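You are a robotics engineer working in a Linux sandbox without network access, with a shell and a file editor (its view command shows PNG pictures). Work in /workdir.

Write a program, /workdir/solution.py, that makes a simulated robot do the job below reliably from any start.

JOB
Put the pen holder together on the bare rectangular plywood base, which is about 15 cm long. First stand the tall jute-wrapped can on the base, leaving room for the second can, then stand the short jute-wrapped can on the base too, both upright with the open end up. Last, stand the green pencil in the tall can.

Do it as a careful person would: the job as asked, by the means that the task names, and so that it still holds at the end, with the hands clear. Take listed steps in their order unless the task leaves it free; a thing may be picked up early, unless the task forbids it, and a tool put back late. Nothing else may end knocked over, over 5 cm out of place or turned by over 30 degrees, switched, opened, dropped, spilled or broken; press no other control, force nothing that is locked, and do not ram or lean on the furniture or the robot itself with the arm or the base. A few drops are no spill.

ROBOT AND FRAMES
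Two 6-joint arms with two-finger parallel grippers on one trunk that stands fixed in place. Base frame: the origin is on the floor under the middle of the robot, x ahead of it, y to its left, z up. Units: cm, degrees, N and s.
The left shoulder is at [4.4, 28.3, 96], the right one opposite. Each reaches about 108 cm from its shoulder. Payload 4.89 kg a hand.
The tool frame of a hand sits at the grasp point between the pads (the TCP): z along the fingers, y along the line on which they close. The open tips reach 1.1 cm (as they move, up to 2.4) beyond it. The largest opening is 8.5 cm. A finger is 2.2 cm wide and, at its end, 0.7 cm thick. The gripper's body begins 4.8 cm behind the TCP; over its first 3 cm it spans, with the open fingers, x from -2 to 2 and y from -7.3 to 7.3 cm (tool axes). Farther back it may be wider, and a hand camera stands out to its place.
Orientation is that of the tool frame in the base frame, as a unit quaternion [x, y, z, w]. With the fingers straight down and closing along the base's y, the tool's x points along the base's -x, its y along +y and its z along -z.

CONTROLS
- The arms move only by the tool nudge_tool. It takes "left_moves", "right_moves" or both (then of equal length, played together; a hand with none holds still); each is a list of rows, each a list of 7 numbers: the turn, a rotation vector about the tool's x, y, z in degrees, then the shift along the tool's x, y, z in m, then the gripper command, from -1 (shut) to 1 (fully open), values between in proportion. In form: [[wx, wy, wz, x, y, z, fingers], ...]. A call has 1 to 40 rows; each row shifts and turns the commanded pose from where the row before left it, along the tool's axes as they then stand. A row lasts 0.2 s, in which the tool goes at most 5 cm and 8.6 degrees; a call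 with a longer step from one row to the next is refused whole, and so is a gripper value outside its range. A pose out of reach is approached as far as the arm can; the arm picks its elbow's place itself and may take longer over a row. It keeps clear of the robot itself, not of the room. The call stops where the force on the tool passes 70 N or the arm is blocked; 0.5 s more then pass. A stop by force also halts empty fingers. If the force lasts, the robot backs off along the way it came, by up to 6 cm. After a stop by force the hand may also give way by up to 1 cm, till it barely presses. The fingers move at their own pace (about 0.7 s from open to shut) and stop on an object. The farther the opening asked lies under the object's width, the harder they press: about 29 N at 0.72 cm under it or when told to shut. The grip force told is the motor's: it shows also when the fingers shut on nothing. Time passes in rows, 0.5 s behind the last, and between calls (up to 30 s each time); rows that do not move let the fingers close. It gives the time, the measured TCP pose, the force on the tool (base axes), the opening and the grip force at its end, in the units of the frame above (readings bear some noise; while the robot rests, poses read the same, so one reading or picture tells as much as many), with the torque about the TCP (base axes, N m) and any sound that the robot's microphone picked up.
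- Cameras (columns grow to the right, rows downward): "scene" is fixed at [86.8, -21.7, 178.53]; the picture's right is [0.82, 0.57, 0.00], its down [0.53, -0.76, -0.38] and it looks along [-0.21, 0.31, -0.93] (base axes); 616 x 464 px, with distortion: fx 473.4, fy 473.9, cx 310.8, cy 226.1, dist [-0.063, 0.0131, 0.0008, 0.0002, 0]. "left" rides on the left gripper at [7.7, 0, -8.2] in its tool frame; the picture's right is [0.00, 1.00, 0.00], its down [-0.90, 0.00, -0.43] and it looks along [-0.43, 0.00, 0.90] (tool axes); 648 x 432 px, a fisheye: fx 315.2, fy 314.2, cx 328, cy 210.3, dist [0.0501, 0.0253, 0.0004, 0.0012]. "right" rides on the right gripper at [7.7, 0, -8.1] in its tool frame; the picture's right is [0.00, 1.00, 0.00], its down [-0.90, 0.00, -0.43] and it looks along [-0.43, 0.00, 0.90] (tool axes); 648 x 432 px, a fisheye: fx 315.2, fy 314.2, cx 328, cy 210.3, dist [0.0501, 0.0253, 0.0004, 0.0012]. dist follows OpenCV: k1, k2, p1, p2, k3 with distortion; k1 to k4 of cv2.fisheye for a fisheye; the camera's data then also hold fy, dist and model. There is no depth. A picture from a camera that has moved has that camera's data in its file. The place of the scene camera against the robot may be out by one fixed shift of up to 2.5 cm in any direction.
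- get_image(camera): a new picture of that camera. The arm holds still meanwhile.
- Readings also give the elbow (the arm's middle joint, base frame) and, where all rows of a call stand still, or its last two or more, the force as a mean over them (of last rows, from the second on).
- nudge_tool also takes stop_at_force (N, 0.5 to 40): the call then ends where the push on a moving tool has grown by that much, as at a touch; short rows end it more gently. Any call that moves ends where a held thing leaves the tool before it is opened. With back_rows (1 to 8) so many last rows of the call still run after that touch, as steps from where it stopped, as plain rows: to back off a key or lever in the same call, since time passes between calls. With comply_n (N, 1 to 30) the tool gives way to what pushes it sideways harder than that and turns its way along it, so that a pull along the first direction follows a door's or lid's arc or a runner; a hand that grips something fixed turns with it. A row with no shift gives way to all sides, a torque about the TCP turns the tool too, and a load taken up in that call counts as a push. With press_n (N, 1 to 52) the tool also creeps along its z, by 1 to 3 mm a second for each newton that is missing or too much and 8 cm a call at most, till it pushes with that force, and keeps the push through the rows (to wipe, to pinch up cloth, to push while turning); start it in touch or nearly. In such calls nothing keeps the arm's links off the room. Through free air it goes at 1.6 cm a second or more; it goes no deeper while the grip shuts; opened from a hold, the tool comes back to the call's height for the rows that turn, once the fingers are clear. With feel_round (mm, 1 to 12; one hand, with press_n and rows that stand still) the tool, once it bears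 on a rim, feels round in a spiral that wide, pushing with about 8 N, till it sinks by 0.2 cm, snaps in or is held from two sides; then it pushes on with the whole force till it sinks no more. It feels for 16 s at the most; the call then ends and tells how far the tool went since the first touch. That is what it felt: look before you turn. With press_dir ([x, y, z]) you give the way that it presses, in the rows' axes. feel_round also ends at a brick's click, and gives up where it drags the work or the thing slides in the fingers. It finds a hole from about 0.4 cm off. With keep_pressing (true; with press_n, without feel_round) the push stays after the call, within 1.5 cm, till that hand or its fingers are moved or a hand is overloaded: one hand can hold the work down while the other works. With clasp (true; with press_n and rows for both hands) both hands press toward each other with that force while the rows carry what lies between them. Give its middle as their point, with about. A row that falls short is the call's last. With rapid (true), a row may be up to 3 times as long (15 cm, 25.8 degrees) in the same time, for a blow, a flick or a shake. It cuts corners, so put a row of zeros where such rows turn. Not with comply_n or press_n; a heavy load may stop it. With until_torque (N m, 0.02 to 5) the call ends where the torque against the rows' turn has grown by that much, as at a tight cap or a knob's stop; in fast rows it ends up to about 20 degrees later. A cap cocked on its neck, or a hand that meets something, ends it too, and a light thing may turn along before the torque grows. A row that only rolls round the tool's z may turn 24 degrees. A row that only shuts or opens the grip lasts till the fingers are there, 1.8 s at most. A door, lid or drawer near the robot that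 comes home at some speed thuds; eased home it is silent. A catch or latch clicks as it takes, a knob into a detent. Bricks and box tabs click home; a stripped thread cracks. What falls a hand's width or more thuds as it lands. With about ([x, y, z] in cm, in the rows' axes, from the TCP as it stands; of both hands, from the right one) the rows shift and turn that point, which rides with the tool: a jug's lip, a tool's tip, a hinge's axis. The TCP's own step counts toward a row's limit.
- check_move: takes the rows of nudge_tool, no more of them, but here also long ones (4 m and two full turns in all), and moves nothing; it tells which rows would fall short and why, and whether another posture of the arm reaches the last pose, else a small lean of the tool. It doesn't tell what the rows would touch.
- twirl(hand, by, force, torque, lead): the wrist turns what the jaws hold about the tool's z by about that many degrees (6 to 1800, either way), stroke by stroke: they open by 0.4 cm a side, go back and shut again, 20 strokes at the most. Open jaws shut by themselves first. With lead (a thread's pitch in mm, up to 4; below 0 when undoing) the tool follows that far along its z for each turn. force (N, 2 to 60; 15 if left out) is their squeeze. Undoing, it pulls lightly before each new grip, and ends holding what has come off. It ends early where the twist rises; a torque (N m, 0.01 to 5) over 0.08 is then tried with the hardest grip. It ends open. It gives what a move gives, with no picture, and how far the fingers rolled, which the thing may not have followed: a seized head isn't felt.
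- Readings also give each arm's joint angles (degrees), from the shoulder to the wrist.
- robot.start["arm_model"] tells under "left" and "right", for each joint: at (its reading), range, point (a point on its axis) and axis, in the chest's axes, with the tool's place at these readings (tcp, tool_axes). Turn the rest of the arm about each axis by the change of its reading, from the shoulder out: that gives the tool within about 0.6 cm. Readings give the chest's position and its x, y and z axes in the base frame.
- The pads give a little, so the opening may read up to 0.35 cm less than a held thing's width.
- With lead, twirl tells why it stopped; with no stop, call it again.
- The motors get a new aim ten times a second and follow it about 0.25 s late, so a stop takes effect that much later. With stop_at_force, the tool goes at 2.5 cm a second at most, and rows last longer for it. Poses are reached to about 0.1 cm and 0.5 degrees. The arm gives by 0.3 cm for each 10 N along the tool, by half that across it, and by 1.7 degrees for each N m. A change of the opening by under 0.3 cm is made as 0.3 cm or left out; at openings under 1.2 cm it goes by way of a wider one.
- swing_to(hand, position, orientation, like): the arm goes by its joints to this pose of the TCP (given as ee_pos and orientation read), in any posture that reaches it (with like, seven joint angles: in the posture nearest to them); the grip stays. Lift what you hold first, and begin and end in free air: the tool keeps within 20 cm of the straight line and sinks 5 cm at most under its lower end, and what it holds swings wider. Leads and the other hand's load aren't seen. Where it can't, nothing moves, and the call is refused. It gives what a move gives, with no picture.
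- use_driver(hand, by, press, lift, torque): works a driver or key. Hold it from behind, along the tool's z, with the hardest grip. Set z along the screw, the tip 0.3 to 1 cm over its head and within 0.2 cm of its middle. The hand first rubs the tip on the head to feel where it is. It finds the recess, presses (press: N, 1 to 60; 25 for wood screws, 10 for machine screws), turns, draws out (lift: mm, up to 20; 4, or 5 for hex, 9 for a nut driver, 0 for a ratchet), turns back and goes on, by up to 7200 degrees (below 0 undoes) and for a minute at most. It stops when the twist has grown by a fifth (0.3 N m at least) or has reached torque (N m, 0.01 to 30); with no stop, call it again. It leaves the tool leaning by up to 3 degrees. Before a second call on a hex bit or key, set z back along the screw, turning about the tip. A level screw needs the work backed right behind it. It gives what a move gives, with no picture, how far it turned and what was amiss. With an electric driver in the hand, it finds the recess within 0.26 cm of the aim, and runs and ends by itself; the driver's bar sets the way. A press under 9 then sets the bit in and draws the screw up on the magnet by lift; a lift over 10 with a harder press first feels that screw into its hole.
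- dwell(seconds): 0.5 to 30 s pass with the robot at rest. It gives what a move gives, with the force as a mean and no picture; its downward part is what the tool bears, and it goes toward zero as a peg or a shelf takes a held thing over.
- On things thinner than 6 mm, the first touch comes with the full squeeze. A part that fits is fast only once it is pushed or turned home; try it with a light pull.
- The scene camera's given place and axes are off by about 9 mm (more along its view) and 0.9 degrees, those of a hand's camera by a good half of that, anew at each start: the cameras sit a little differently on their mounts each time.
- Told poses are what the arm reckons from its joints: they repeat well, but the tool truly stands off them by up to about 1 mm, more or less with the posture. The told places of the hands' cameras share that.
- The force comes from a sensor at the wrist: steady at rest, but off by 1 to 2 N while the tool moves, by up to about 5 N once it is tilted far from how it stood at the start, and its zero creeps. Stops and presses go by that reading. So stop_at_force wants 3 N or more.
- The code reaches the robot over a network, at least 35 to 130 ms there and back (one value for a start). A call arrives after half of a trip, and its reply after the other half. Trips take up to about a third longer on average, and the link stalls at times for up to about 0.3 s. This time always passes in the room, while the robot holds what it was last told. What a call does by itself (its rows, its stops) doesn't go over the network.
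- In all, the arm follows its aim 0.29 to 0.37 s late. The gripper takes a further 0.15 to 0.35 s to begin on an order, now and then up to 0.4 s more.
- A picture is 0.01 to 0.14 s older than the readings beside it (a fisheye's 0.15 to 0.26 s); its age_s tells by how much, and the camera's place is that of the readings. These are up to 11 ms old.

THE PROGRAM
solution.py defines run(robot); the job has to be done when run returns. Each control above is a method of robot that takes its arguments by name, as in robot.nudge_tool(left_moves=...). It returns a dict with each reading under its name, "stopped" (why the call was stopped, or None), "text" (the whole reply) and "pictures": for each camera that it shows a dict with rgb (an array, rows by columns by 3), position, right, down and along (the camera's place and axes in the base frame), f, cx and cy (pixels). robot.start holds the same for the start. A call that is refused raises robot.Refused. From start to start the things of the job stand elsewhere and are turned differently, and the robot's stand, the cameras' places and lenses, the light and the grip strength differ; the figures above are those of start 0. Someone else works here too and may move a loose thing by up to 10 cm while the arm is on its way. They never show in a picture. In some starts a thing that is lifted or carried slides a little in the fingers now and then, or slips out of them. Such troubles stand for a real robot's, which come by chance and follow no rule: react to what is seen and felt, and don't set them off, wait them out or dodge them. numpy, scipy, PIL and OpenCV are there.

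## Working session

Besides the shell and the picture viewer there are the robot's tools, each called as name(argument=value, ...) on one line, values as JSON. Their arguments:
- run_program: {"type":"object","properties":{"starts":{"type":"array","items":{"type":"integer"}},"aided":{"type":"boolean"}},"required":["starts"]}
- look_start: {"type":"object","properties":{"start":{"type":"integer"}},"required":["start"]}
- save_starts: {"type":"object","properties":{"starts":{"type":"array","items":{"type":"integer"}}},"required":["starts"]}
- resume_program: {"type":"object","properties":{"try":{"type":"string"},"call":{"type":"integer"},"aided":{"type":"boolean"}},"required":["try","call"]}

Start 0 reads:
time_s: 0.0
left_ee_pos: [50.94, 23.38, 115.07]
left_orientation: [0.0, 1.0, 0.0, 0.0]
left_force: [0.0, 0.0, 0.0]
left_moment: [0.0, 0.0, 0.0]
left_opening: 8.51
left_finger_force: 0.1
left_joint angles: [6.5, -3.3, 0.0, 92.1, 88.7, 90.0, 6.5]
left_elbow: [3.49, 41.61, 138.4]
right_ee_pos: [44.15, -17.44, 121.55]
right_orientation: [0.001, 1.0, 0.0, -0.001]
right_force: [0.0, 0.0, 0.0]
right_moment: [0.0, 0.0, 0.0]
right_opening: 8.51
right_finger_force: 0.1
right_joint angles: [15.6, -6.9, 0.0, 85.8, 78.8, 90.0, 15.6]
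right_elbow: [0.91, -42.71, 138.21]
chest position: [0.01, -0.02, 96.01]
chest axes: [[1.0, -0.0002, 0.0], [0.0002, 1.0, 0.0], [0.0, 0.0, 1.0]]
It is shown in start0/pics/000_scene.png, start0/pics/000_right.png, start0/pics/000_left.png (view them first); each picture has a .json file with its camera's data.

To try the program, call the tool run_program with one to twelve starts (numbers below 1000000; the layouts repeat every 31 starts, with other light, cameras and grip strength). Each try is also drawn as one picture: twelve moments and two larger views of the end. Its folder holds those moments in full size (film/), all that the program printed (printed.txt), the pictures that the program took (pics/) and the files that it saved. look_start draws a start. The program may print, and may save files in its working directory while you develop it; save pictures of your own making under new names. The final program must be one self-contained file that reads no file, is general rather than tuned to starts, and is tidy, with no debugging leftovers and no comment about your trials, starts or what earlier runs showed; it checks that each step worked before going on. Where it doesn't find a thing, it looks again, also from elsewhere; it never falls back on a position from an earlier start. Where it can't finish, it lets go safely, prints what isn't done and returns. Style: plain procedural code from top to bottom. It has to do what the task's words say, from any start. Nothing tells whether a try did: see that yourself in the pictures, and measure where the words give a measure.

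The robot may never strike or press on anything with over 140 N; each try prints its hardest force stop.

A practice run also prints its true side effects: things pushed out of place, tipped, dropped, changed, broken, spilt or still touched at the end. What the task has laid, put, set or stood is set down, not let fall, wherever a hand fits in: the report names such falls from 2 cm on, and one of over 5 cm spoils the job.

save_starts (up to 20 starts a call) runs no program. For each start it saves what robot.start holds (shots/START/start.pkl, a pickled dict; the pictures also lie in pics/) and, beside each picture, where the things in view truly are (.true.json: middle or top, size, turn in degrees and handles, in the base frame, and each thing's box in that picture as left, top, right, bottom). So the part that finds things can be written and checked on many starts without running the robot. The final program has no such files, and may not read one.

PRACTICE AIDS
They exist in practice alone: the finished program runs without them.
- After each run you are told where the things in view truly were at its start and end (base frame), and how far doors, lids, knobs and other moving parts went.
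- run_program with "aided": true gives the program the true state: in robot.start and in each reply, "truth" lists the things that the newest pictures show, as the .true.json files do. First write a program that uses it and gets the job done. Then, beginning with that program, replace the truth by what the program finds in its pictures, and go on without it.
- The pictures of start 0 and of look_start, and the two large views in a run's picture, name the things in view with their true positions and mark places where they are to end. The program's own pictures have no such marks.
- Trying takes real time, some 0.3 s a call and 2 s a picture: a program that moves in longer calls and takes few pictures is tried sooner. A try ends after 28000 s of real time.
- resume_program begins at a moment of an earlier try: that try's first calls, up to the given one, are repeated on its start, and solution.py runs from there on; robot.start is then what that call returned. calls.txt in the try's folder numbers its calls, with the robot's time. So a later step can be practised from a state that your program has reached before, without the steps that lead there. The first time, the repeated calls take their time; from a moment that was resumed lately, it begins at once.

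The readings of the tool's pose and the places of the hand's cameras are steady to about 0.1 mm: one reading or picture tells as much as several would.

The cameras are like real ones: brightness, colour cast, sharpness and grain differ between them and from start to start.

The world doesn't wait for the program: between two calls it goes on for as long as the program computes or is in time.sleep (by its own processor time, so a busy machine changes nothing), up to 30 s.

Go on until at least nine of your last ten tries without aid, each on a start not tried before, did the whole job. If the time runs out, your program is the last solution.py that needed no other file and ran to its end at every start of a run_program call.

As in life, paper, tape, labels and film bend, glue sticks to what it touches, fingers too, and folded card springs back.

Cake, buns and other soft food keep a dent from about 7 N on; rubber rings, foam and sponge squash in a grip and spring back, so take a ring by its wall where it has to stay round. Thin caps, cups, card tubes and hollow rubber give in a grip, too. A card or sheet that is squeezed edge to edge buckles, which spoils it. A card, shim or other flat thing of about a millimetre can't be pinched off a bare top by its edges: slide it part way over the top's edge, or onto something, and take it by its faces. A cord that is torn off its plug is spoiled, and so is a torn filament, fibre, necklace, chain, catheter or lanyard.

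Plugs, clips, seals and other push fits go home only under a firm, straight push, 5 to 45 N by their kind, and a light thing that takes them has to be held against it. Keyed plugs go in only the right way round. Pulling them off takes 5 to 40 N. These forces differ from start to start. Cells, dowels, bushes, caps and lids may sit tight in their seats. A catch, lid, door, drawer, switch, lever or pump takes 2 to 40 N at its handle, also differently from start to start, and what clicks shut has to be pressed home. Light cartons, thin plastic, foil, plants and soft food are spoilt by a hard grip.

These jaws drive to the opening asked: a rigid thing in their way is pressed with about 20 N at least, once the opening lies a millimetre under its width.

```bash
cd /workdir; ls -laR . | head -50; cat start0/pics/*.json; nproc; python -c "import cv2,sys;print(cv2.__version__,sys.version)"; pip list 2>/dev/null
```

```text
.:
total 16
drwxr-xr-x  4 agent agent 4096 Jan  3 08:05 .
drwxr-xr-x 22 root  root  4096 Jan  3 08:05 ..
drwxr-xr-x  2 agent agent 4096 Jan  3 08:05 pics
drwxr-xr-x  3 agent agent 4096 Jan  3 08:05 start0

./pics:
total 8
drwxr-xr-x 2 agent agent 4096 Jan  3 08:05 .
drwxr-xr-x 4 agent agent 4096 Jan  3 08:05 ..

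./start0:
total 12
drwxr-xr-x 3 agent agent 4096 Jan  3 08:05 .
drwxr-xr-x 4 agent agent 4096 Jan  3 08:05 ..
drwxr-xr-x 2 agent agent 4096 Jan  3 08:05 pics

./start0/pics:
total 1140
drwxr-xr-x 2 agent agent   4096 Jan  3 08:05 .
drwxr-xr-x 3 agent agent   4096 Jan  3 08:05 ..
-rw-r--r-- 1 agent agent    266 Jan  1  1970 000_left.json
-rw-r--r-- 1 agent agent 375883 Jan  1  1970 000_left.png
-rw-r--r-- 1 agent agent    267 Jan  1  1970 000_right.json
-rw-r--r-- 1 agent agent 316385 Jan  1  1970 000_right.png
-rw-r--r-- 1 agent agent    269 Jan  1  1970 000_scene.json
-rw-r--r-- 1 agent agent 446675 Jan  1  1970 000_scene.png
{"position": [43.2, 23.39, 123.18], "right": [-0.0002, 1.0, -0.0001], "down": [0.903, 0.0002, 0.4295], "along": [0.4295, 0.0001, -0.903], "f": 315.2, "cx": 328.0, "cy": 210.3, "fy": 314.2, "dist": [0.0501, 0.0253, 0.0004, 0.0012], "model": "fisheye", "age_s": 0.231}{"position": [36.43, -17.4, 129.71], "right": [0.0009, 1.0, 0.001], "down": [0.9034, -0.0013, 0.4289], "along": [0.4289, 0.0006, -0.9034], "f": 315.2, "cx": 328.0, "cy": 210.3, "fy": 314.2, "dist": [0.0501, 0.0253, 0.0004, 0.0012], "model": "fisheye", "age_s": 0.235}{"position": [86.8, -21.7, 178.53], "right": [0.821, 0.571, 0.0], "down": [0.5291, -0.7608, -0.3759], "along": [-0.2146, 0.3086, -0.9267], "f": 473.4, "cx": 310.8, "cy": 226.1, "fy": 473.9, "dist": [-0.063, 0.0131, 0.0008, 0.0002, 0], "model": "radial", "age_s": 0.114}2
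4.12.0 3.13.15 (main, Aug  5 2026, 12:25:43) [GCC 15.3.0]
```

View /workdir/start0/pics/000_scene.png

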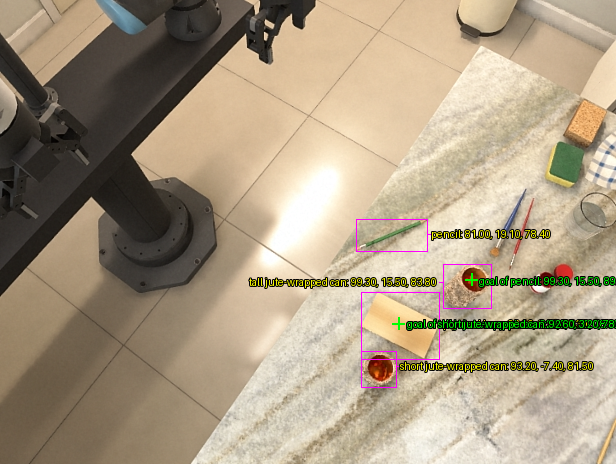

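View /workdir/start0/pics/000_right.png

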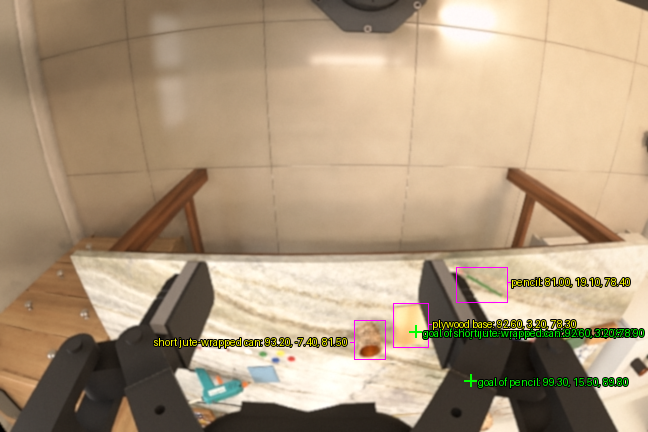

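View /workdir/start0/pics/000_left.png

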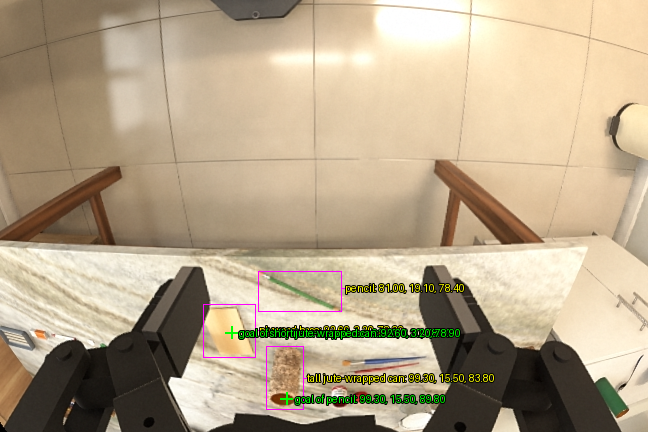

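save_starts(starts=[0,1,2,3,4,5,6,7,8,9,10,11,12,13,14,15,16,17,18,19])

```text
shots/0: start.pkl, pics/000_scene.true.json, pics/000_right.true.json, pics/000_left.true.json
shots/1: start.pkl, pics/000_scene.true.json, pics/000_right.true.json, pics/000_left.true.json
shots/2: start.pkl, pics/000_scene.true.json, pics/000_right.true.json, pics/000_left.true.json
shots/3: start.pkl, pics/000_scene.true.json, pics/000_right.true.json, pics/000_left.true.json
shots/4: start.pkl, pics/000_scene.true.json, pics/000_right.true.json, pics/000_left.true.json
shots/5: start.pkl, pics/000_scene.true.json, pics/000_right.true.json, pics/000_left.true.json
shots/6: start.pkl, pics/000_scene.true.json, pics/000_right.true.json, pics/000_left.true.json
shots/7: start.pkl, pics/000_scene.true.json, pics/000_right.true.json, pics/000_left.true.json
shots/8: start.pkl, pics/000_scene.true.json, pics/000_right.true.json, pics/000_left.true.json
shots/9: start.pkl, pics/000_scene.true.json, pics/000_right.true.json, pics/000_left.true.json
shots/10: start.pkl, pics/000_scene.true.json, pics/000_right.true.json, pics/000_left.true.json
shots/11: start.pkl, pics/000_scene.true.json, pics/000_right.true.json, pics/000_left.true.json
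shots/12: start.pkl, pics/000_scene.true.json, pics/000_right.true.json, pics/000_left.true.json
shots/13: start.pkl, pics/000_scene.true.json, pics/000_right.true.json, pics/000_left.true.json
shots/14: start.pkl, pics/000_scene.true.json, pics/000_right.true.json, pics/000_left.true.json
shots/15: start.pkl, pics/000_scene.true.json, pics/000_right.true.json, pics/000_left.true.json
shots/16: start.pkl, pics/000_scene.true.json, pics/000_right.true.json, pics/000_left.true.json
shots/17: start.pkl, pics/000_scene.true.json, pics/000_right.true.json, pics/000_left.true.json
shots/18: start.pkl, pics/000_scene.true.json, pics/000_right.true.json, pics/000_left.true.json
shots/19: start.pkl, pics/000_scene.true.json, pics/000_right.true.json, pics/000_left.true.json
```

```bash
cd /workdir; ls -R shots/0; cat shots/0/pics/*.true.json; python -c "
import pickle
d=pickle.load(open('shots/0/start.pkl','rb'))
for k,v in d.items():
    if k!='pictures': print(k,v)
print({k:(v if k!='rgb' else v.shape) for k,v in d['pictures']['scene'].items()})
"; python -c "help('modules')" 2>/dev/null | tail -90
```

```text
shots/0:
pics
start.pkl

shots/0/pics:
000_left.json
000_left.png
000_left.true.json
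000_right.json
000_right.png
000_right.true.json
000_scene.json
000_scene.png
000_scene.true.json
{"time_s": 0.0, "things": [{"name": "tall jute-wrapped can", "centre": [99.3, 15.5, 83.8], "size": [5.7, 5.7, 11.7], "yaw": 171.0, "tilt": 0, "foot_top_z": [78.0, 89.7], "box": [266, 346, 303, 409]}, {"name": "plywood base", "centre": [92.6, 3.2, 78.3], "size": [14.0, 8.0, 0.6], "yaw": -174.0, "tilt": 0, "foot_top_z": [78.0, 78.6], "box": [203, 304, 255, 357]}, {"name": "short jute-wrapped can", "centre": [93.2, -7.4, 81.5], "size": [5.6, 5.6, 7.0], "yaw": 21.0, "tilt": 0, "foot_top_z": [78.0, 85.0]}, {"name": "pencil", "centre": [81.0, 19.1, 78.4], "size": [17.2, 0.8, 0.8], "yaw": 58.0, "tilt": 0, "foot_top_z": [78.0, 78.8], "box": [258, 271, 341, 311]}]}{"time_s": 0.0, "things": [{"name": "tall jute-wrapped can", "centre": [99.3, 15.5, 83.8], "size": [5.7, 5.7, 11.7], "yaw": 171.0, "tilt": 0, "foot_top_z": [78.0, 89.7]}, {"name": "plywood base", "centre": [92.6, 3.2, 78.3], "size": [14.0, 8.0, 0.6], "yaw": -174.0, "tilt": 0, "foot_top_z": [78.0, 78.6], "box": [393, 303, 428, 347]}, {"name": "short jute-wrapped can", "centre": [93.2, -7.4, 81.5], "size": [5.6, 5.6, 7.0], "yaw": 21.0, "tilt": 0, "foot_top_z": [78.0, 85.0], "box": [354, 320, 385, 359]}, {"name": "pencil", "centre": [81.0, 19.1, 78.4], "size": [17.2, 0.8, 0.8], "yaw": 58.0, "tilt": 0, "foot_top_z": [78.0, 78.8], "box": [456, 267, 507, 302]}]}{"time_s": 0.0, "things": [{"name": "tall jute-wrapped can", "centre": [99.3, 15.5, 83.8], "size": [5.7, 5.7, 11.7], "yaw": 171.0, "tilt": 0, "foot_top_z": [78.0, 89.7], "box": [443, 264, 491, 308]}, {"name": "plywood base", "centre": [92.6, 3.2, 78.3], "size": [14.0, 8.0, 0.6], "yaw": -174.0, "tilt": 0, "foot_top_z": [78.0, 78.6], "box": [361, 292, 439, 359]}, {"name": "short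 jute-wrapped can", "centre": [93.2, -7.4, 81.5], "size": [5.6, 5.6, 7.0], "yaw": 21.0, "tilt": 0, "foot_top_z": [78.0, 85.0], "box": [361, 351, 396, 387]}, {"name": "pencil", "centre": [81.0, 19.1, 78.4], "size": [17.2, 0.8, 0.8], "yaw": 58.0, "tilt": 0, "foot_top_z": [78.0, 78.8], "box": [356, 219, 427, 251]}]}stopped None
text time_s: 0.0
left_ee_pos: [50.94, 23.38, 115.07]
left_orientation: [0.0, 1.0, 0.0, 0.0]
left_force: [0.0, 0.0, 0.0]
left_moment: [0.0, 0.0, 0.0]
left_opening: 8.51
left_finger_force: 0.1
left_joint angles: [6.5, -3.3, 0.0, 92.1, 88.7, 90.0, 6.5]
left_elbow: [3.49, 41.61, 138.4]
right_ee_pos: [44.15, -17.44, 121.55]
right_orientation: [0.001, 1.0, 0.0, -0.001]
right_force: [0.0, 0.0, 0.0]
right_moment: [0.0, 0.0, 0.0]
right_opening: 8.51
right_finger_force: 0.1
right_joint angles: [15.6, -6.9, 0.0, 85.8, 78.8, 90.0, 15.6]
right_elbow: [0.91, -42.71, 138.21]
chest position: [0.01, -0.02, 96.01]
chest axes: [[1.0, -0.0002, 0.0], [0.0002, 1.0, 0.0], [0.0, 0.0, 1.0]]
time_s 0.0
left_ee_pos [50.94, 23.38, 115.07]
left_orientation [0.0, 1.0, 0.0, 0.0]
left_force [0.0, 0.0, 0.0]
left_moment [0.0, 0.0, 0.0]
left_opening 8.51
left_finger_force 0.1
left_joint angles [6.5, -3.3, 0.0, 92.1, 88.7, 90.0, 6.5]
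left_elbow [3.49, 41.61, 138.4]
right_ee_pos [44.15, -17.44, 121.55]
right_orientation [0.001, 1.0, 0.0, -0.001]
right_force [0.0, 0.0, 0.0]
right_moment [0.0, 0.0, 0.0]
right_opening 8.51
right_finger_force 0.1
right_joint angles [15.6, -6.9, 0.0, 85.8, 78.8, 90.0, 15.6]
right_elbow [0.91, -42.71, 138.21]
chest position [0.01, -0.02, 96.01]
chest axes [[1.0, -0.0002, 0.0], [0.0002, 1.0, 0.0], [0.0, 0.0, 1.0]]
arm_model {'left': {'at': [6.46, -3.3, 0.0, 92.06, 88.74, 89.97, 6.47], 'range': [[-170.0, 170.0], [-95.0, 112.0], [0.0, 0.0], [2.0, 164.0], [-66.0, 273.0], [-170.0, 170.0], [-175.0, 175.0]], 'point': [[6.0, 42.0, 0.0], [4.45, 28.29, 0.0], [4.45, 28.29, 0.0], [3.49, 41.58, 42.43], [42.43, 37.17, 43.28], [41.0, 24.55, 43.28], [50.94, 23.42, 33.28]], 'axis': [[0.0, 0.0, -1.0], [0.1126, 0.9936, 0.0], [0.0, 0.0, 0.0], [0.1126, 0.9936, 0.0], [-0.1126, -0.9936, 0.0], [0.9936, -0.1126, -0.0003], [0.0004, 0.0005, 1.0]], 'slides': [False, False, False, False, False, False, False], 'tcp': [50.93, 23.41, 19.07], 'tool_axes': [[-1.0, -0.0002, 0.0004], [-0.0002, 1.0, -0.0005], [-0.0004, -0.0005, -1.0]]}, 'right': {'at': [15.58, -6.9, 0.0, 85.79, 78.85, 89.96, 15.64], 'range': [[-170.0, 170.0], [-95.0, 112.0], [0.0, 0.0], [2.0, 164.0], [-66.0, 273.0], [-170.0, 170.0], [-175.0, 175.0]], 'point': [[6.0, -42.0, 0.0], [2.29, -28.71, 0.0], [2.29, -28.71, 0.0], [0.89, -42.7, 42.19], [37.95, -32.37, 49.74], [34.54, -20.13, 49.74], [44.16, -17.44, 39.74]], 'axis': [[0.0, 0.0, 1.0], [-0.2686, 0.9633, 0.0], [0.0, 0.0, 0.0], [-0.2686, 0.9633, 0.0], [0.2686, -0.9633, 0.0], [-0.9633, -0.2686, 0.0008], [-0.0009, 0.0006, -1.0]], 'slides': [False, False, False, False, False, False, False], 'tcp': [44.15, -17.43, 25.53], 'tool_axes': [[-1.0, 0.001, 0.0009], [0.001, 1.0, 0.0005], [-0.0009, 0.0006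, -1.0]]}}
{'position': array([ 86.8 , -21.7 , 178.53]), 'right': array([0.821, 0.571, 0.   ]), 'down': array([ 0.5291, -0.7608, -0.3759]), 'along': array([-0.2146,  0.3086, -0.9267]), 'f': 473.4, 'cx': 310.8, 'cy': 226.1, 'fy': 473.9, 'dist': array([-0.063 ,  0.0131,  0.0008,  0.0002,  0.    ]), 'model': 'radial', 'age_s': 0.114, 'rgb': (464, 616, 3)}

Please wait a moment while I gather a list of all available modules...

OpenGL              _stat               fcntl               readline
PIL                 _statistics         filecmp             reprlib
__future__          _string             fileinput           resource
__hello__           _strptime           fnmatch             rlcompleter
__phello__          _struct             fractions           robot_link
_abc                _suggestions        fsspec              runpy
_aix_support        _symtable           ftplib              sched
_android_support    _sysconfig          functools           scipy
_apple_support      _sysconfigdata__linux_x86_64-linux-gnu gc                  secrets
_ast                _testbuffer         genericpath         select
_asyncio            _testcapi           getopt              selectors
_bisect             _testclinic         getpass             shelve
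_blake2             _testclinic_limited gettext             shlex
_bz2                _testexternalinspection glfw                shutil
_codecs             _testimportmultiple glob                signal
_codecs_cn          _testinternalcapi   graphlib            site
_codecs_hk          _testlimitedcapi    grp                 smtplib
_codecs_iso2022     _testmultiphase     gzip                socket
_codecs_jp          _testsinglephase    hashlib             socketserver
_codecs_kr          _thread             heapq               sqlite3
_codecs_tw          _threading_local    hmac                sre_compile
_collections        _tokenize           html                sre_constants
_collections_abc    _tracemalloc        http                sre_parse
_colorize           _typing             idlelib             ssl
_compat_pickle      _uuid               imaplib             stat
_compression        _warnings           importlib           statistics
_contextvars        _weakref            importlib_resources string
_csv                _weakrefset         inspect             stringprep
_ctypes             _xxtestfuzz         io                  struct
_ctypes_test        _zoneinfo           ipaddress           subprocess
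_curses             abc                 itertools           symtable
_curses_panel       absl                json                sys
_datetime           antigravity         keyword             sysconfig
_dbm                argparse            linecache           syslog
_decimal            array               locale              tabnanny
_elementtree        ast                 logging             tarfile
_functools          asyncio             lzma                tempfile
_gdbm               atexit              mailbox             termios
_hashlib            base64              marshal             test
_heapq              bdb                 math                textwrap
_imp                binascii            mimetypes           this
_interpchannels     bisect              mmap                threading
_interpqueues       builtins            modulefinder        time
_interpreters       bz2                 mujoco              timeit
_io                 cProfile            multiprocessing     tkinter
_ios_support        calendar            netrc               token
_json               cmath               ntpath              tokenize
_locale             cmd                 nturl2path          tomllib
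_lsprof             code                numbers             trace
_lzma               codecs              numpy               traceback
_markupbase         codeop              opcode              tracemalloc
_md5                collections         operator            tty
_multibytecodec     colorsys            optparse            turtle
_multiprocessing    compileall          os                  turtledemo
_opcode             concurrent          pathlib             types
_opcode_metadata    configparser        pdb                 typing
_operator           contextlib          pickle              typing_extensions
_osx_support        contextvars         pickletools         unicodedata
_pickle             copy                pkgutil             unittest
_posixshmem         copyreg             platform            urllib
_posixsubprocess    csv                 plistlib            uuid
_py_abc             ctypes              poplib              venv
_pydatetime         curses              posix               warnings
_pydecimal          cv2                 posixpath           wave
_pyio               dataclasses         pprint              weakref
_pylong             datetime            profile             webbrowser
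_pyrepl             dbm                 pstats              wsgiref
_queue              decimal             pty                 xml
_random             difflib             pwd                 xmlrpc
_sha1               dis                 py_compile          xxlimited
_sha2               doctest             pyclbr              xxlimited_35
_sha3               email               pydoc               xxsubtype
_signal             encodings           pydoc_data          zipapp
_sitebuiltins       ensurepip           pyexpat             zipfile
_socket             enum                queue               zipimport
_sqlite3            errno               quopri              zipp
_sre                etils               random              zlib
_ssl                faulthandler        re                  zoneinfo

Enter any module name to get more help.  Or, type "modules spam" to search
for modules whose name or summary contain the string "spam".
```

```bash
cd /workdir; cat > summ.py <<'E'
import json,pickle,numpy as np,cv2
ims=[]
for s in range(20):
    d=pickle.load(open(f'shots/{s}/start.pkl','rb'))
    th={}
    for c in ['left','right','scene']:
        for t in json.load(open(f'shots/{s}/pics/000_{c}.true.json'))['things']: th[t['name']]=t
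    p=d['pictures']['scene']
    print(s,'cam',p['position'],p['along'],p['f'],p['rgb'].shape,'L',d['left_ee_pos'],'R',d['right_ee_pos'],d['chest position'], d['pictures']['left']['f'], d['pictures']['left']['rgb'].shape)
    for n,t in th.items(): print('   ',n,{k:v for k,v in t.items() if k!='name'})
    im=p['rgb'][:,:,::-1].copy(); im=cv2.resize(im,(616,464)); cv2.putText(im,str(s),(5,25),0,1,(0,0,255),2); ims.append(im)
for k in range(0,20,6):
    a=ims[k:k+6]; a+= [a[0]*0]*(6-len(a))
    cv2.imwrite(f'pics/sheet{k}.jpg',np.vstack([np.hstack(a[:3]),np.hstack(a[3:])]),[1,92])
E
python summ.py
```

```text
0 cam [ 86.8  -21.7  178.53] [-0.2146  0.3086 -0.9267] 473.4 (464, 616, 3) L [50.94, 23.38, 115.07] R [44.15, -17.44, 121.55] [0.01, -0.02, 96.01] 315.2 (432, 648, 3)
    tall jute-wrapped can {'centre': [99.3, 15.5, 83.8], 'size': [5.7, 5.7, 11.7], 'yaw': 171.0, 'tilt': 0, 'foot_top_z': [78.0, 89.7], 'box': [443, 264, 491, 308]}
    plywood base {'centre': [92.6, 3.2, 78.3], 'size': [14.0, 8.0, 0.6], 'yaw': -174.0, 'tilt': 0, 'foot_top_z': [78.0, 78.6], 'box': [361, 292, 439, 359]}
    short jute-wrapped can {'centre': [93.2, -7.4, 81.5], 'size': [5.6, 5.6, 7.0], 'yaw': 21.0, 'tilt': 0, 'foot_top_z': [78.0, 85.0], 'box': [361, 351, 396, 387]}
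    pencil {'centre': [81.0, 19.1, 78.4], 'size': [17.2, 0.8, 0.8], 'yaw': 58.0, 'tilt': 0, 'foot_top_z': [78.0, 78.8], 'box': [356, 219, 427, 251]}
1 cam [ 83.93  -7.91 179.03] [-0.2325  0.0706 -0.97  ] 403.7 (464, 616, 3) L [53.6, 16.55, 117.36] R [56.72, -28.85, 112.09] [0.01, -0.01, 96.02] 315.2 (432, 648, 3)
    tall jute-wrapped can {'centre': [98.7, 2.4, 83.8], 'size': [5.7, 5.7, 11.7], 'yaw': -135.0, 'tilt': 0, 'foot_top_z': [78.0, 89.7], 'box': [361, 362, 397, 397]}
    plywood base {'centre': [84.0, 3.0, 78.3], 'size': [14.0, 8.0, 0.6], 'yaw': 77.0, 'tilt': 0, 'foot_top_z': [78.0, 78.6], 'box': [327, 294, 388, 333]}
    short jute-wrapped can {'centre': [80.1, -26.0, 81.5], 'size': [5.6, 5.6, 7.0], 'yaw': 89.0, 'tilt': 0, 'foot_top_z': [78.0, 85.0], 'box': [217, 320, 248, 348]}
    pencil {'centre': [83.6, -9.8, 78.4], 'size': [17.2, 0.8, 0.8], 'yaw': -177.0, 'tilt': 0, 'foot_top_z': [78.0, 78.8], 'box': [292, 292, 320, 363]}
2 cam [ 97.11  17.61 177.23] [-0.3116 -0.1816 -0.9327] 417.8 (464, 616, 3) L [57.16, 25.1, 117.97] R [49.22, -26.7, 112.65] [-0.01, -0.0, 96.0] 315.2 (432, 648, 3)
    tall jute-wrapped can {'centre': [104.0, 11.3, 83.8], 'size': [5.7, 5.7, 11.7], 'yaw': -165.0, 'tilt': 0, 'foot_top_z': [78.0, 89.7], 'box': [262, 383, 295, 417]}
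    plywood base {'centre': [97.0, -13.1, 78.3], 'size': [14.0, 8.0, 0.6], 'yaw': -70.0, 'tilt': 0, 'foot_top_z': [78.0, 78.6], 'box': [177, 293, 243, 338]}
    short jute-wrapped can {'centre': [72.1, -9.8, 81.5], 'size': [5.6, 5.6, 7.0], 'yaw': 100.0, 'tilt': 0, 'foot_top_z': [78.0, 85.0], 'box': [264, 215, 291, 247]}
    pencil {'centre': [66.1, 13.9, 78.4], 'size': [17.2, 0.8, 0.8], 'yaw': -97.0, 'tilt': 0, 'foot_top_z': [78.0, 78.8], 'box': [344, 242, 404, 284]}
3 cam [ 99.92   2.37 184.48] [-0.2648 -0.0104 -0.9642] 450.7 (464, 616, 3) L [57.21, 26.07, 117.73] R [52.74, -19.03, 111.92] [-0.0, -0.0, 95.99] 315.2 (432, 648, 3)
    tall jute-wrapped can {'centre': [73.7, 0.8, 83.8], 'size': [5.7, 5.7, 11.7], 'yaw': -92.0, 'tilt': 0, 'foot_top_z': [78.0, 89.7], 'box': [306, 206, 334, 244]}
    plywood base {'centre': [83.8, -9.9, 78.3], 'size': [14.0, 8.0, 0.6], 'yaw': -157.0, 'tilt': 0, 'foot_top_z': [78.0, 78.6], 'box': [247, 239, 299, 307]}
    short jute-wrapped can {'centre': [108.8, -21.5, 81.5], 'size': [5.6, 5.6, 7.0], 'yaw': 140.0, 'tilt': 0, 'foot_top_z': [78.0, 85.0], 'box': [193, 368, 226, 398]}
    pencil {'centre': [77.3, 21.0, 78.4], 'size': [17.2, 0.8, 0.8], 'yaw': -111.0, 'tilt': 0, 'foot_top_z': [78.0, 78.8], 'box': [369, 236, 439, 266]}
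4 cam [ 96.47   7.49 179.31] [-0.3568 -0.0819 -0.9306] 483.9 (464, 616, 3) L [50.36, 24.63, 120.63] R [50.86, -23.6, 121.63] [0.01, -0.0, 96.0] 315.2 (432, 648, 3)
    tall jute-wrapped can {'centre': [76.1, 20.3, 83.8], 'size': [5.7, 5.7, 11.7], 'yaw': 123.0, 'tilt': 0, 'foot_top_z': [78.0, 89.7], 'box': [374, 289, 414, 330]}
    plywood base {'centre': [82.5, 7.4, 78.3], 'size': [14.0, 8.0, 0.6], 'yaw': -169.0, 'tilt': 0, 'foot_top_z': [78.0, 78.6], 'box': [301, 298, 342, 369]}
    short jute-wrapped can {'centre': [86.7, -24.0, 81.5], 'size': [5.6, 5.6, 7.0], 'yaw': 176.0, 'tilt': 0, 'foot_top_z': [78.0, 85.0], 'box': [149, 297, 186, 333]}
    pencil {'centre': [97.5, -4.9, 78.4], 'size': [17.2, 0.8, 0.8], 'yaw': -100.0, 'tilt': 0, 'foot_top_z': [78.0, 78.8], 'box': [206, 374, 285, 412]}
5 cam [ 90.76 -10.89 182.74] [-0.2543  0.0989 -0.9621] 383.4 (464, 616, 3) L [49.6, 26.01, 119.21] R [50.75, -23.83, 121.79] [0.0, 0.0, 96.0] 315.2 (432, 648, 3)
    tall jute-wrapped can {'centre': [81.4, 26.2, 83.8], 'size': [5.7, 5.7, 11.7], 'yaw': -90.0, 'tilt': 0, 'foot_top_z': [78.0, 89.7], 'box': [411, 231, 446, 262]}
    plywood base {'centre': [91.5, -4.0, 78.3], 'size': [14.0, 8.0, 0.6], 'yaw': -18.0, 'tilt': 0, 'foot_top_z': [78.0, 78.6], 'box': [320, 299, 353, 355]}
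    short jute-wrapped can {'centre': [101.9, -18.0, 81.5], 'size': [5.6, 5.6, 7.0], 'yaw': 8.0, 'tilt': 0, 'foot_top_z': [78.0, 85.0], 'box': [287, 373, 313, 403]}
    pencil {'centre': [75.5, -8.9, 78.4], 'size': [17.2, 0.8, 0.8], 'yaw': -128.0, 'tilt': 0, 'foot_top_z': [78.0, 78.8], 'box': [267, 267, 327, 288]}
6 cam [ 62.29 -20.34 176.01] [ 0.0664  0.3395 -0.9383] 578.3 (464, 616, 3) L [51.04, 23.21, 119.5] R [51.43, -22.24, 120.84] [0.0, -0.0, 96.0] 315.2 (432, 648, 3)
    tall jute-wrapped can {'centre': [67.1, 20.7, 83.8], 'size': [5.7, 5.7, 11.7], 'yaw': -169.0, 'tilt': 0, 'foot_top_z': [78.0, 89.7], 'box': [278, 154, 315, 213]}
    plywood base {'centre': [84.8, -1.8, 78.3], 'size': [14.0, 8.0, 0.6], 'yaw': 128.0, 'tilt': 0, 'foot_top_z': [78.0, 78.6], 'box': [377, 257, 470, 345]}
    short jute-wrapped can {'centre': [91.1, -16.9, 81.5], 'size': [5.6, 5.6, 7.0], 'yaw': 113.0, 'tilt': 0, 'foot_top_z': [78.0, 85.0], 'box': [465, 358, 515, 401]}
    pencil {'centre': [76.0, -16.1, 78.4], 'size': [17.2, 0.8, 0.8], 'yaw': 174.0, 'tilt': 0, 'foot_top_z': [78.0, 78.8], 'box': [338, 388, 445, 401]}
7 cam [ 89.88 -11.67 179.64] [-0.2421  0.1309 -0.9614] 428.7 (464, 616, 3) L [50.76, 23.75, 116.99] R [45.15, -14.5, 120.36] [0.0, -0.0, 96.0] 315.2 (432, 648, 3)
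    tall jute-wrapped can {'centre': [73.5, 29.6, 83.8], 'size': [5.7, 5.7, 11.7], 'yaw': -3.0, 'tilt': 0, 'foot_top_z': [78.0, 89.7], 'box': [408, 184, 446, 224]}
    plywood base {'centre': [89.3, -7.8, 78.3], 'size': [14.0, 8.0, 0.6], 'yaw': -146.0, 'tilt': 0, 'foot_top_z': [78.0, 78.6], 'box': [282, 316, 354, 377]}
    short jute-wrapped can {'centre': [90.3, -24.3, 81.5], 'size': [5.6, 5.6, 7.0], 'yaw': 40.0, 'tilt': 0, 'foot_top_z': [78.0, 85.0], 'box': [237, 372, 269, 404]}
    pencil {'centre': [74.9, 16.6, 78.4], 'size': [17.2, 0.8, 0.8], 'yaw': 132.0, 'tilt': 0, 'foot_top_z': [78.0, 78.8], 'box': [366, 208, 389, 275]}
8 cam [ 69.54  32.84 209.2 ] [-0.049  -0.2672 -0.9624] 591.9 (464, 616, 3) L [51.91, 21.3, 116.53] R [57.1, -19.91, 116.08] [-0.01, 0.0, 96.0] 315.2 (432, 648, 3)
    tall jute-wrapped can {'centre': [71.7, 26.9, 83.8], 'size': [5.7, 5.7, 11.7], 'yaw': -173.0, 'tilt': 0, 'foot_top_z': [78.0, 89.7], 'box': [273, 352, 306, 386]}
    plywood base {'centre': [85.8, -4.9, 78.3], 'size': [14.0, 8.0, 0.6], 'yaw': -60.0, 'tilt': 0, 'foot_top_z': [78.0, 78.6], 'box': [172, 205, 238, 273]}
    short jute-wrapped can {'centre': [74.3, -20.7, 81.5], 'size': [5.6, 5.6, 7.0], 'yaw': 47.0, 'tilt': 0, 'foot_top_z': [78.0, 85.0], 'box': [229, 142, 258, 177]}
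    pencil {'centre': [89.5, 14.4, 78.4], 'size': [17.2, 0.8, 0.8], 'yaw': -90.0, 'tilt': 0, 'foot_top_z': [78.0, 78.8], 'box': [193, 287, 206, 367]}
9 cam [107.75  -4.05 179.79] [-0.3578  0.1103 -0.9272] 420.5 (464, 616, 3) L [56.86, 32.51, 119.64] R [45.67, -12.79, 118.13] [-0.0, 0.0, 96.0] 315.2 (432, 648, 3)
    tall jute-wrapped can {'centre': [71.9, 34.8, 83.8], 'size': [5.7, 5.7, 11.7], 'yaw': -11.0, 'tilt': 0, 'foot_top_z': [78.0, 89.7], 'box': [397, 183, 431, 224]}
    plywood base {'centre': [105.5, 12.9, 78.3], 'size': [14.0, 8.0, 0.6], 'yaw': 37.0, 'tilt': 0, 'foot_top_z': [78.0, 78.6], 'box': [342, 336, 413, 403]}
    short jute-wrapped can {'centre': [88.4, -18.9, 81.5], 'size': [5.6, 5.6, 7.0], 'yaw': -74.0, 'tilt': 0, 'foot_top_z': [78.0, 85.0], 'box': [204, 322, 236, 353]}
    pencil {'centre': [73.6, 4.8, 78.4], 'size': [17.2, 0.8, 0.8], 'yaw': 119.0, 'tilt': 0, 'foot_top_z': [78.0, 78.8], 'box': [276, 229, 325, 277]}
10 cam [ 85.35 -22.43 177.72] [-0.1853  0.2295 -0.9555] 470.8 (464, 616, 3) L [53.55, 16.5, 113.69] R [50.46, -24.48, 114.51] [0.01, 0.0, 96.01] 315.2 (432, 648, 3)
    tall jute-wrapped can {'centre': [88.1, 6.6, 83.8], 'size': [5.7, 5.7, 11.7], 'yaw': -35.0, 'tilt': 0, 'foot_top_z': [78.0, 89.7], 'box': [386, 239, 426, 280]}
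    plywood base {'centre': [94.8, -9.4, 78.3], 'size': [14.0, 8.0, 0.6], 'yaw': 136.0, 'tilt': 0, 'foot_top_z': [78.0, 78.6], 'box': [356, 309, 407, 384]}
    short jute-wrapped can {'centre': [68.6, -15.0, 81.5], 'size': [5.6, 5.6, 7.0], 'yaw': 2.0, 'tilt': 0, 'foot_top_z': [78.0, 85.0], 'box': [247, 267, 280, 302]}
    pencil {'centre': [71.7, 7.5, 78.4], 'size': [17.2, 0.8, 0.8], 'yaw': 175.0, 'tilt': 0, 'foot_top_z': [78.0, 78.8], 'box': [313, 192, 372, 245]}
11 cam [ 87.25   9.09 181.92] [-0.0746 -0.176  -0.9816] 544.8 (464, 616, 3) L [51.91, 21.16, 121.68] R [52.8, -18.75, 112.52] [-0.01, -0.03, 96.02] 315.2 (432, 648, 3)
    tall jute-wrapped can {'centre': [96.1, 13.3, 83.8], 'size': [5.7, 5.7, 11.7], 'yaw': 95.0, 'tilt': 0, 'foot_top_z': [78.0, 89.7], 'box': [255, 343, 296, 384]}
    plywood base {'centre': [101.8, -11.0, 78.3], 'size': [14.0, 8.0, 0.6], 'yaw': -6.0, 'tilt': 0, 'foot_top_z': [78.0, 78.6], 'box': [161, 219, 243, 282]}
    short jute-wrapped can {'centre': [83.1, -13.5, 81.5], 'size': [5.6, 5.6, 7.0], 'yaw': -31.0, 'tilt': 0, 'foot_top_z': [78.0, 85.0], 'box': [269, 177, 303, 215]}
    pencil {'centre': [72.6, -2.7, 78.4], 'size': [17.2, 0.8, 0.8], 'yaw': 83.0, 'tilt': 0, 'foot_top_z': [78.0, 78.8], 'box': [347, 187, 376, 276]}
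12 cam [ 84.87 -11.54 181.6 ] [-0.2055  0.1517 -0.9668] 448.9 (464, 616, 3) L [49.05, 27.09, 113.04] R [46.84, -7.33, 115.81] [-0.02, 0.0, 96.01] 315.2 (432, 648, 3)
    tall jute-wrapped can {'centre': [71.5, 32.9, 83.8], 'size': [5.7, 5.7, 11.7], 'yaw': -79.0, 'tilt': 0, 'foot_top_z': [78.0, 89.7], 'box': [417, 142, 456, 186]}
    plywood base {'centre': [92.7, 11.1, 78.3], 'size': [14.0, 8.0, 0.6], 'yaw': -163.0, 'tilt': 0, 'foot_top_z': [78.0, 78.6], 'box': [381, 269, 453, 334]}
    short jute-wrapped can {'centre': [81.9, -27.4, 81.5], 'size': [5.6, 5.6, 7.0], 'yaw': -24.0, 'tilt': 0, 'foot_top_z': [78.0, 85.0], 'box': [230, 354, 263, 385]}
    pencil {'centre': [74.4, 17.3, 78.4], 'size': [17.2, 0.8, 0.8], 'yaw': 83.0, 'tilt': 0, 'foot_top_z': [78.0, 78.8], 'box': [355, 203, 419, 241]}
13 cam [ 96.44   7.96 182.14] [-0.3095 -0.1113 -0.9444] 500.7 (464, 616, 3) L [49.67, 25.98, 119.79] R [54.03, -14.93, 111.23] [-0.01, 0.01, 95.99] 315.2 (432, 648, 3)
    tall jute-wrapped can {'centre': [77.9, 30.5, 83.8], 'size': [5.7, 5.7, 11.7], 'yaw': -141.0, 'tilt': 0, 'foot_top_z': [78.0, 89.7], 'box': [444, 336, 492, 375]}
    plywood base {'centre': [90.0, -7.8, 78.3], 'size': [14.0, 8.0, 0.6], 'yaw': 100.0, 'tilt': 0, 'foot_top_z': [78.0, 78.6], 'box': [224, 328, 299, 379]}
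    short jute-wrapped can {'centre': [90.5, -33.7, 81.5], 'size': [5.6, 5.6, 7.0], 'yaw': 7.0, 'tilt': 0, 'foot_top_z': [78.0, 85.0], 'box': [122, 293, 160, 327]}
    pencil {'centre': [77.8, 16.0, 78.4], 'size': [17.2, 0.8, 0.8], 'yaw': -100.0, 'tilt': 0, 'foot_top_z': [78.0, 78.8], 'box': [353, 314, 429, 357]}
14 cam [ 60.83  -7.4  178.24] [ 0.2075  0.2443 -0.9472] 529.6 (464, 616, 3) L [50.08, 25.15, 117.8] R [54.69, -12.2, 113.67] [0.01, 0.01, 95.99] 315.2 (432, 648, 3)
    tall jute-wrapped can {'centre': [71.4, 18.3, 83.8], 'size': [5.7, 5.7, 11.7], 'yaw': 110.0, 'tilt': 0, 'foot_top_z': [78.0, 89.7], 'box': [244, 223, 282, 272]}
    plywood base {'centre': [98.4, 14.3, 78.3], 'size': [14.0, 8.0, 0.6], 'yaw': -40.0, 'tilt': 0, 'foot_top_z': [78.0, 78.6], 'box': [348, 169, 418, 207]}
    short jute-wrapped can {'centre': [103.1, -10.6, 81.5], 'size': [5.6, 5.6, 7.0], 'yaw': 166.0, 'tilt': 0, 'foot_top_z': [78.0, 85.0], 'box': [472, 241, 515, 280]}
    pencil {'centre': [78.3, 2.1, 78.4], 'size': [17.2, 0.8, 0.8], 'yaw': 116.0, 'tilt': 0, 'foot_top_z': [78.0, 78.8], 'box': [305, 278, 391, 317]}
15 cam [102.49   2.3  177.72] [-0.3306 -0.039  -0.943 ] 480.4 (464, 616, 3) L [52.09, 20.73, 113.57] R [52.78, -18.8, 116.49] [0.01, 0.01, 95.99] 315.2 (432, 648, 3)
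    tall jute-wrapped can {'centre': [81.3, 25.0, 83.8], 'size': [5.7, 5.7, 11.7], 'yaw': -141.0, 'tilt': 0, 'foot_top_z': [78.0, 89.7], 'box': [412, 272, 457, 314]}
    plywood base {'centre': [97.0, 5.3, 78.3], 'size': [14.0, 8.0, 0.6], 'yaw': -154.0, 'tilt': 0, 'foot_top_z': [78.0, 78.6], 'box': [294, 325, 355, 407]}
    short jute-wrapped can {'centre': [81.6, -31.9, 81.5], 'size': [5.6, 5.6, 7.0], 'yaw': -174.0, 'tilt': 0, 'foot_top_z': [78.0, 85.0], 'box': [135, 245, 173, 281]}
    pencil {'centre': [89.6, -14.4, 78.4], 'size': [17.2, 0.8, 0.8], 'yaw': 62.0, 'tilt': 0, 'foot_top_z': [78.0, 78.8], 'box': [199, 291, 268, 341]}
16 cam [ 97.    14.45 179.74] [-0.3064 -0.1385 -0.9418] 466.2 (464, 616, 3) L [58.92, 29.69, 116.73] R [53.42, -16.9, 116.22] [0.01, 0.0, 95.99] 315.2 (432, 648, 3)
    tall jute-wrapped can {'centre': [80.3, 18.4, 83.8], 'size': [5.7, 5.7, 11.7], 'yaw': 72.0, 'tilt': 0, 'foot_top_z': [78.0, 89.7], 'box': [339, 290, 374, 328]}
    plywood base {'centre': [97.5, 12.7, 78.3], 'size': [14.0, 8.0, 0.6], 'yaw': 120.0, 'tilt': 0, 'foot_top_z': [78.0, 78.6], 'box': [259, 356, 330, 402]}
    short jute-wrapped can {'centre': [76.5, -35.0, 81.5], 'size': [5.6, 5.6, 7.0], 'yaw': -20.0, 'tilt': 0, 'foot_top_z': [78.0, 85.0], 'box': [127, 177, 163, 213]}
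    pencil {'centre': [84.6, -21.6, 78.4], 'size': [17.2, 0.8, 0.8], 'yaw': 41.0, 'tilt': 0, 'foot_top_z': [78.0, 78.8], 'box': [173, 219, 189, 293]}
17 cam [ 94.24  18.52 176.17] [-0.3508 -0.1623 -0.9223] 504.5 (464, 616, 3) L [49.48, 26.35, 117.85] R [52.05, -21.06, 116.19] [0.0, -0.0, 95.99] 315.2 (432, 648, 3)
    tall jute-wrapped can {'centre': [83.9, 18.2, 83.8], 'size': [5.7, 5.7, 11.7], 'yaw': -171.0, 'tilt': 0, 'foot_top_z': [78.0, 89.7], 'box': [316, 350, 355, 392]}
    plywood base {'centre': [94.8, -6.0, 78.3], 'size': [14.0, 8.0, 0.6], 'yaw': 8.0, 'tilt': 0, 'foot_top_z': [78.0, 78.6], 'box': [154, 332, 223, 420]}
    short jute-wrapped can {'centre': [66.8, -27.4, 81.5], 'size': [5.6, 5.6, 7.0], 'yaw': 96.0, 'tilt': 0, 'foot_top_z': [78.0, 85.0], 'box': [142, 179, 180, 218]}
    pencil {'centre': [69.8, 1.1, 78.4], 'size': [17.2, 0.8, 0.8], 'yaw': -91.0, 'tilt': 0, 'foot_top_z': [78.0, 78.8], 'box': [242, 254, 322, 292]}
18 cam [ 89.8  -20.27 176.24] [-0.3069  0.2959 -0.9046] 535.7 (464, 616, 3) L [49.93, 25.34, 112.6] R [45.0, -14.89, 121.22] [0.0, -0.01, 96.02] 315.2 (432, 648, 3)
    tall jute-wrapped can {'centre': [78.7, 6.5, 83.8], 'size': [5.7, 5.7, 11.7], 'yaw': 82.0, 'tilt': 0, 'foot_top_z': [78.0, 89.7], 'box': [339, 282, 379, 334]}
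    plywood base {'centre': [93.3, 15.6, 78.3], 'size': [14.0, 8.0, 0.6], 'yaw': -145.0, 'tilt': 0, 'foot_top_z': [78.0, 78.6], 'box': [405, 312, 484, 369]}
    short jute-wrapped can {'centre': [71.4, -10.5, 81.5], 'size': [5.6, 5.6, 7.0], 'yaw': -12.0, 'tilt': 0, 'foot_top_z': [78.0, 85.0], 'box': [240, 328, 277, 371]}
    pencil {'centre': [72.4, -3.4, 78.4], 'size': [17.2, 0.8, 0.8], 'yaw': 1.0, 'tilt': 0, 'foot_top_z': [78.0, 78.8], 'box': [260, 298, 328, 366]}
19 cam [106.11  -5.89 179.45] [-0.3738  0.1624 -0.9132] 454.4 (464, 616, 3) L [58.45, 38.21, 119.18] R [46.06, -11.14, 119.57] [0.01, -0.02, 96.0] 315.2 (432, 648, 3)
    tall jute-wrapped can {'centre': [107.7, 16.7, 83.8], 'size': [5.7, 5.7, 11.7], 'yaw': 10.0, 'tilt': 0, 'foot_top_z': [78.0, 89.7], 'box': [399, 373, 443, 411]}
    plywood base {'centre': [89.9, 3.9, 78.3], 'size': [14.0, 8.0, 0.6], 'yaw': -48.0, 'tilt': 0, 'foot_top_z': [78.0, 78.6], 'box': [294, 303, 354, 378]}
    short jute-wrapped can {'centre': [84.8, -10.6, 81.5], 'size': [5.6, 5.6, 7.0], 'yaw': -173.0, 'tilt': 0, 'foot_top_z': [78.0, 85.0], 'box': [236, 323, 268, 358]}
    pencil {'centre': [76.9, 18.6, 78.4], 'size': [17.2, 0.8, 0.8], 'yaw': 149.0, 'tilt': 0, 'foot_top_z': [78.0, 78.8], 'box': [356, 229, 366, 299]}
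```

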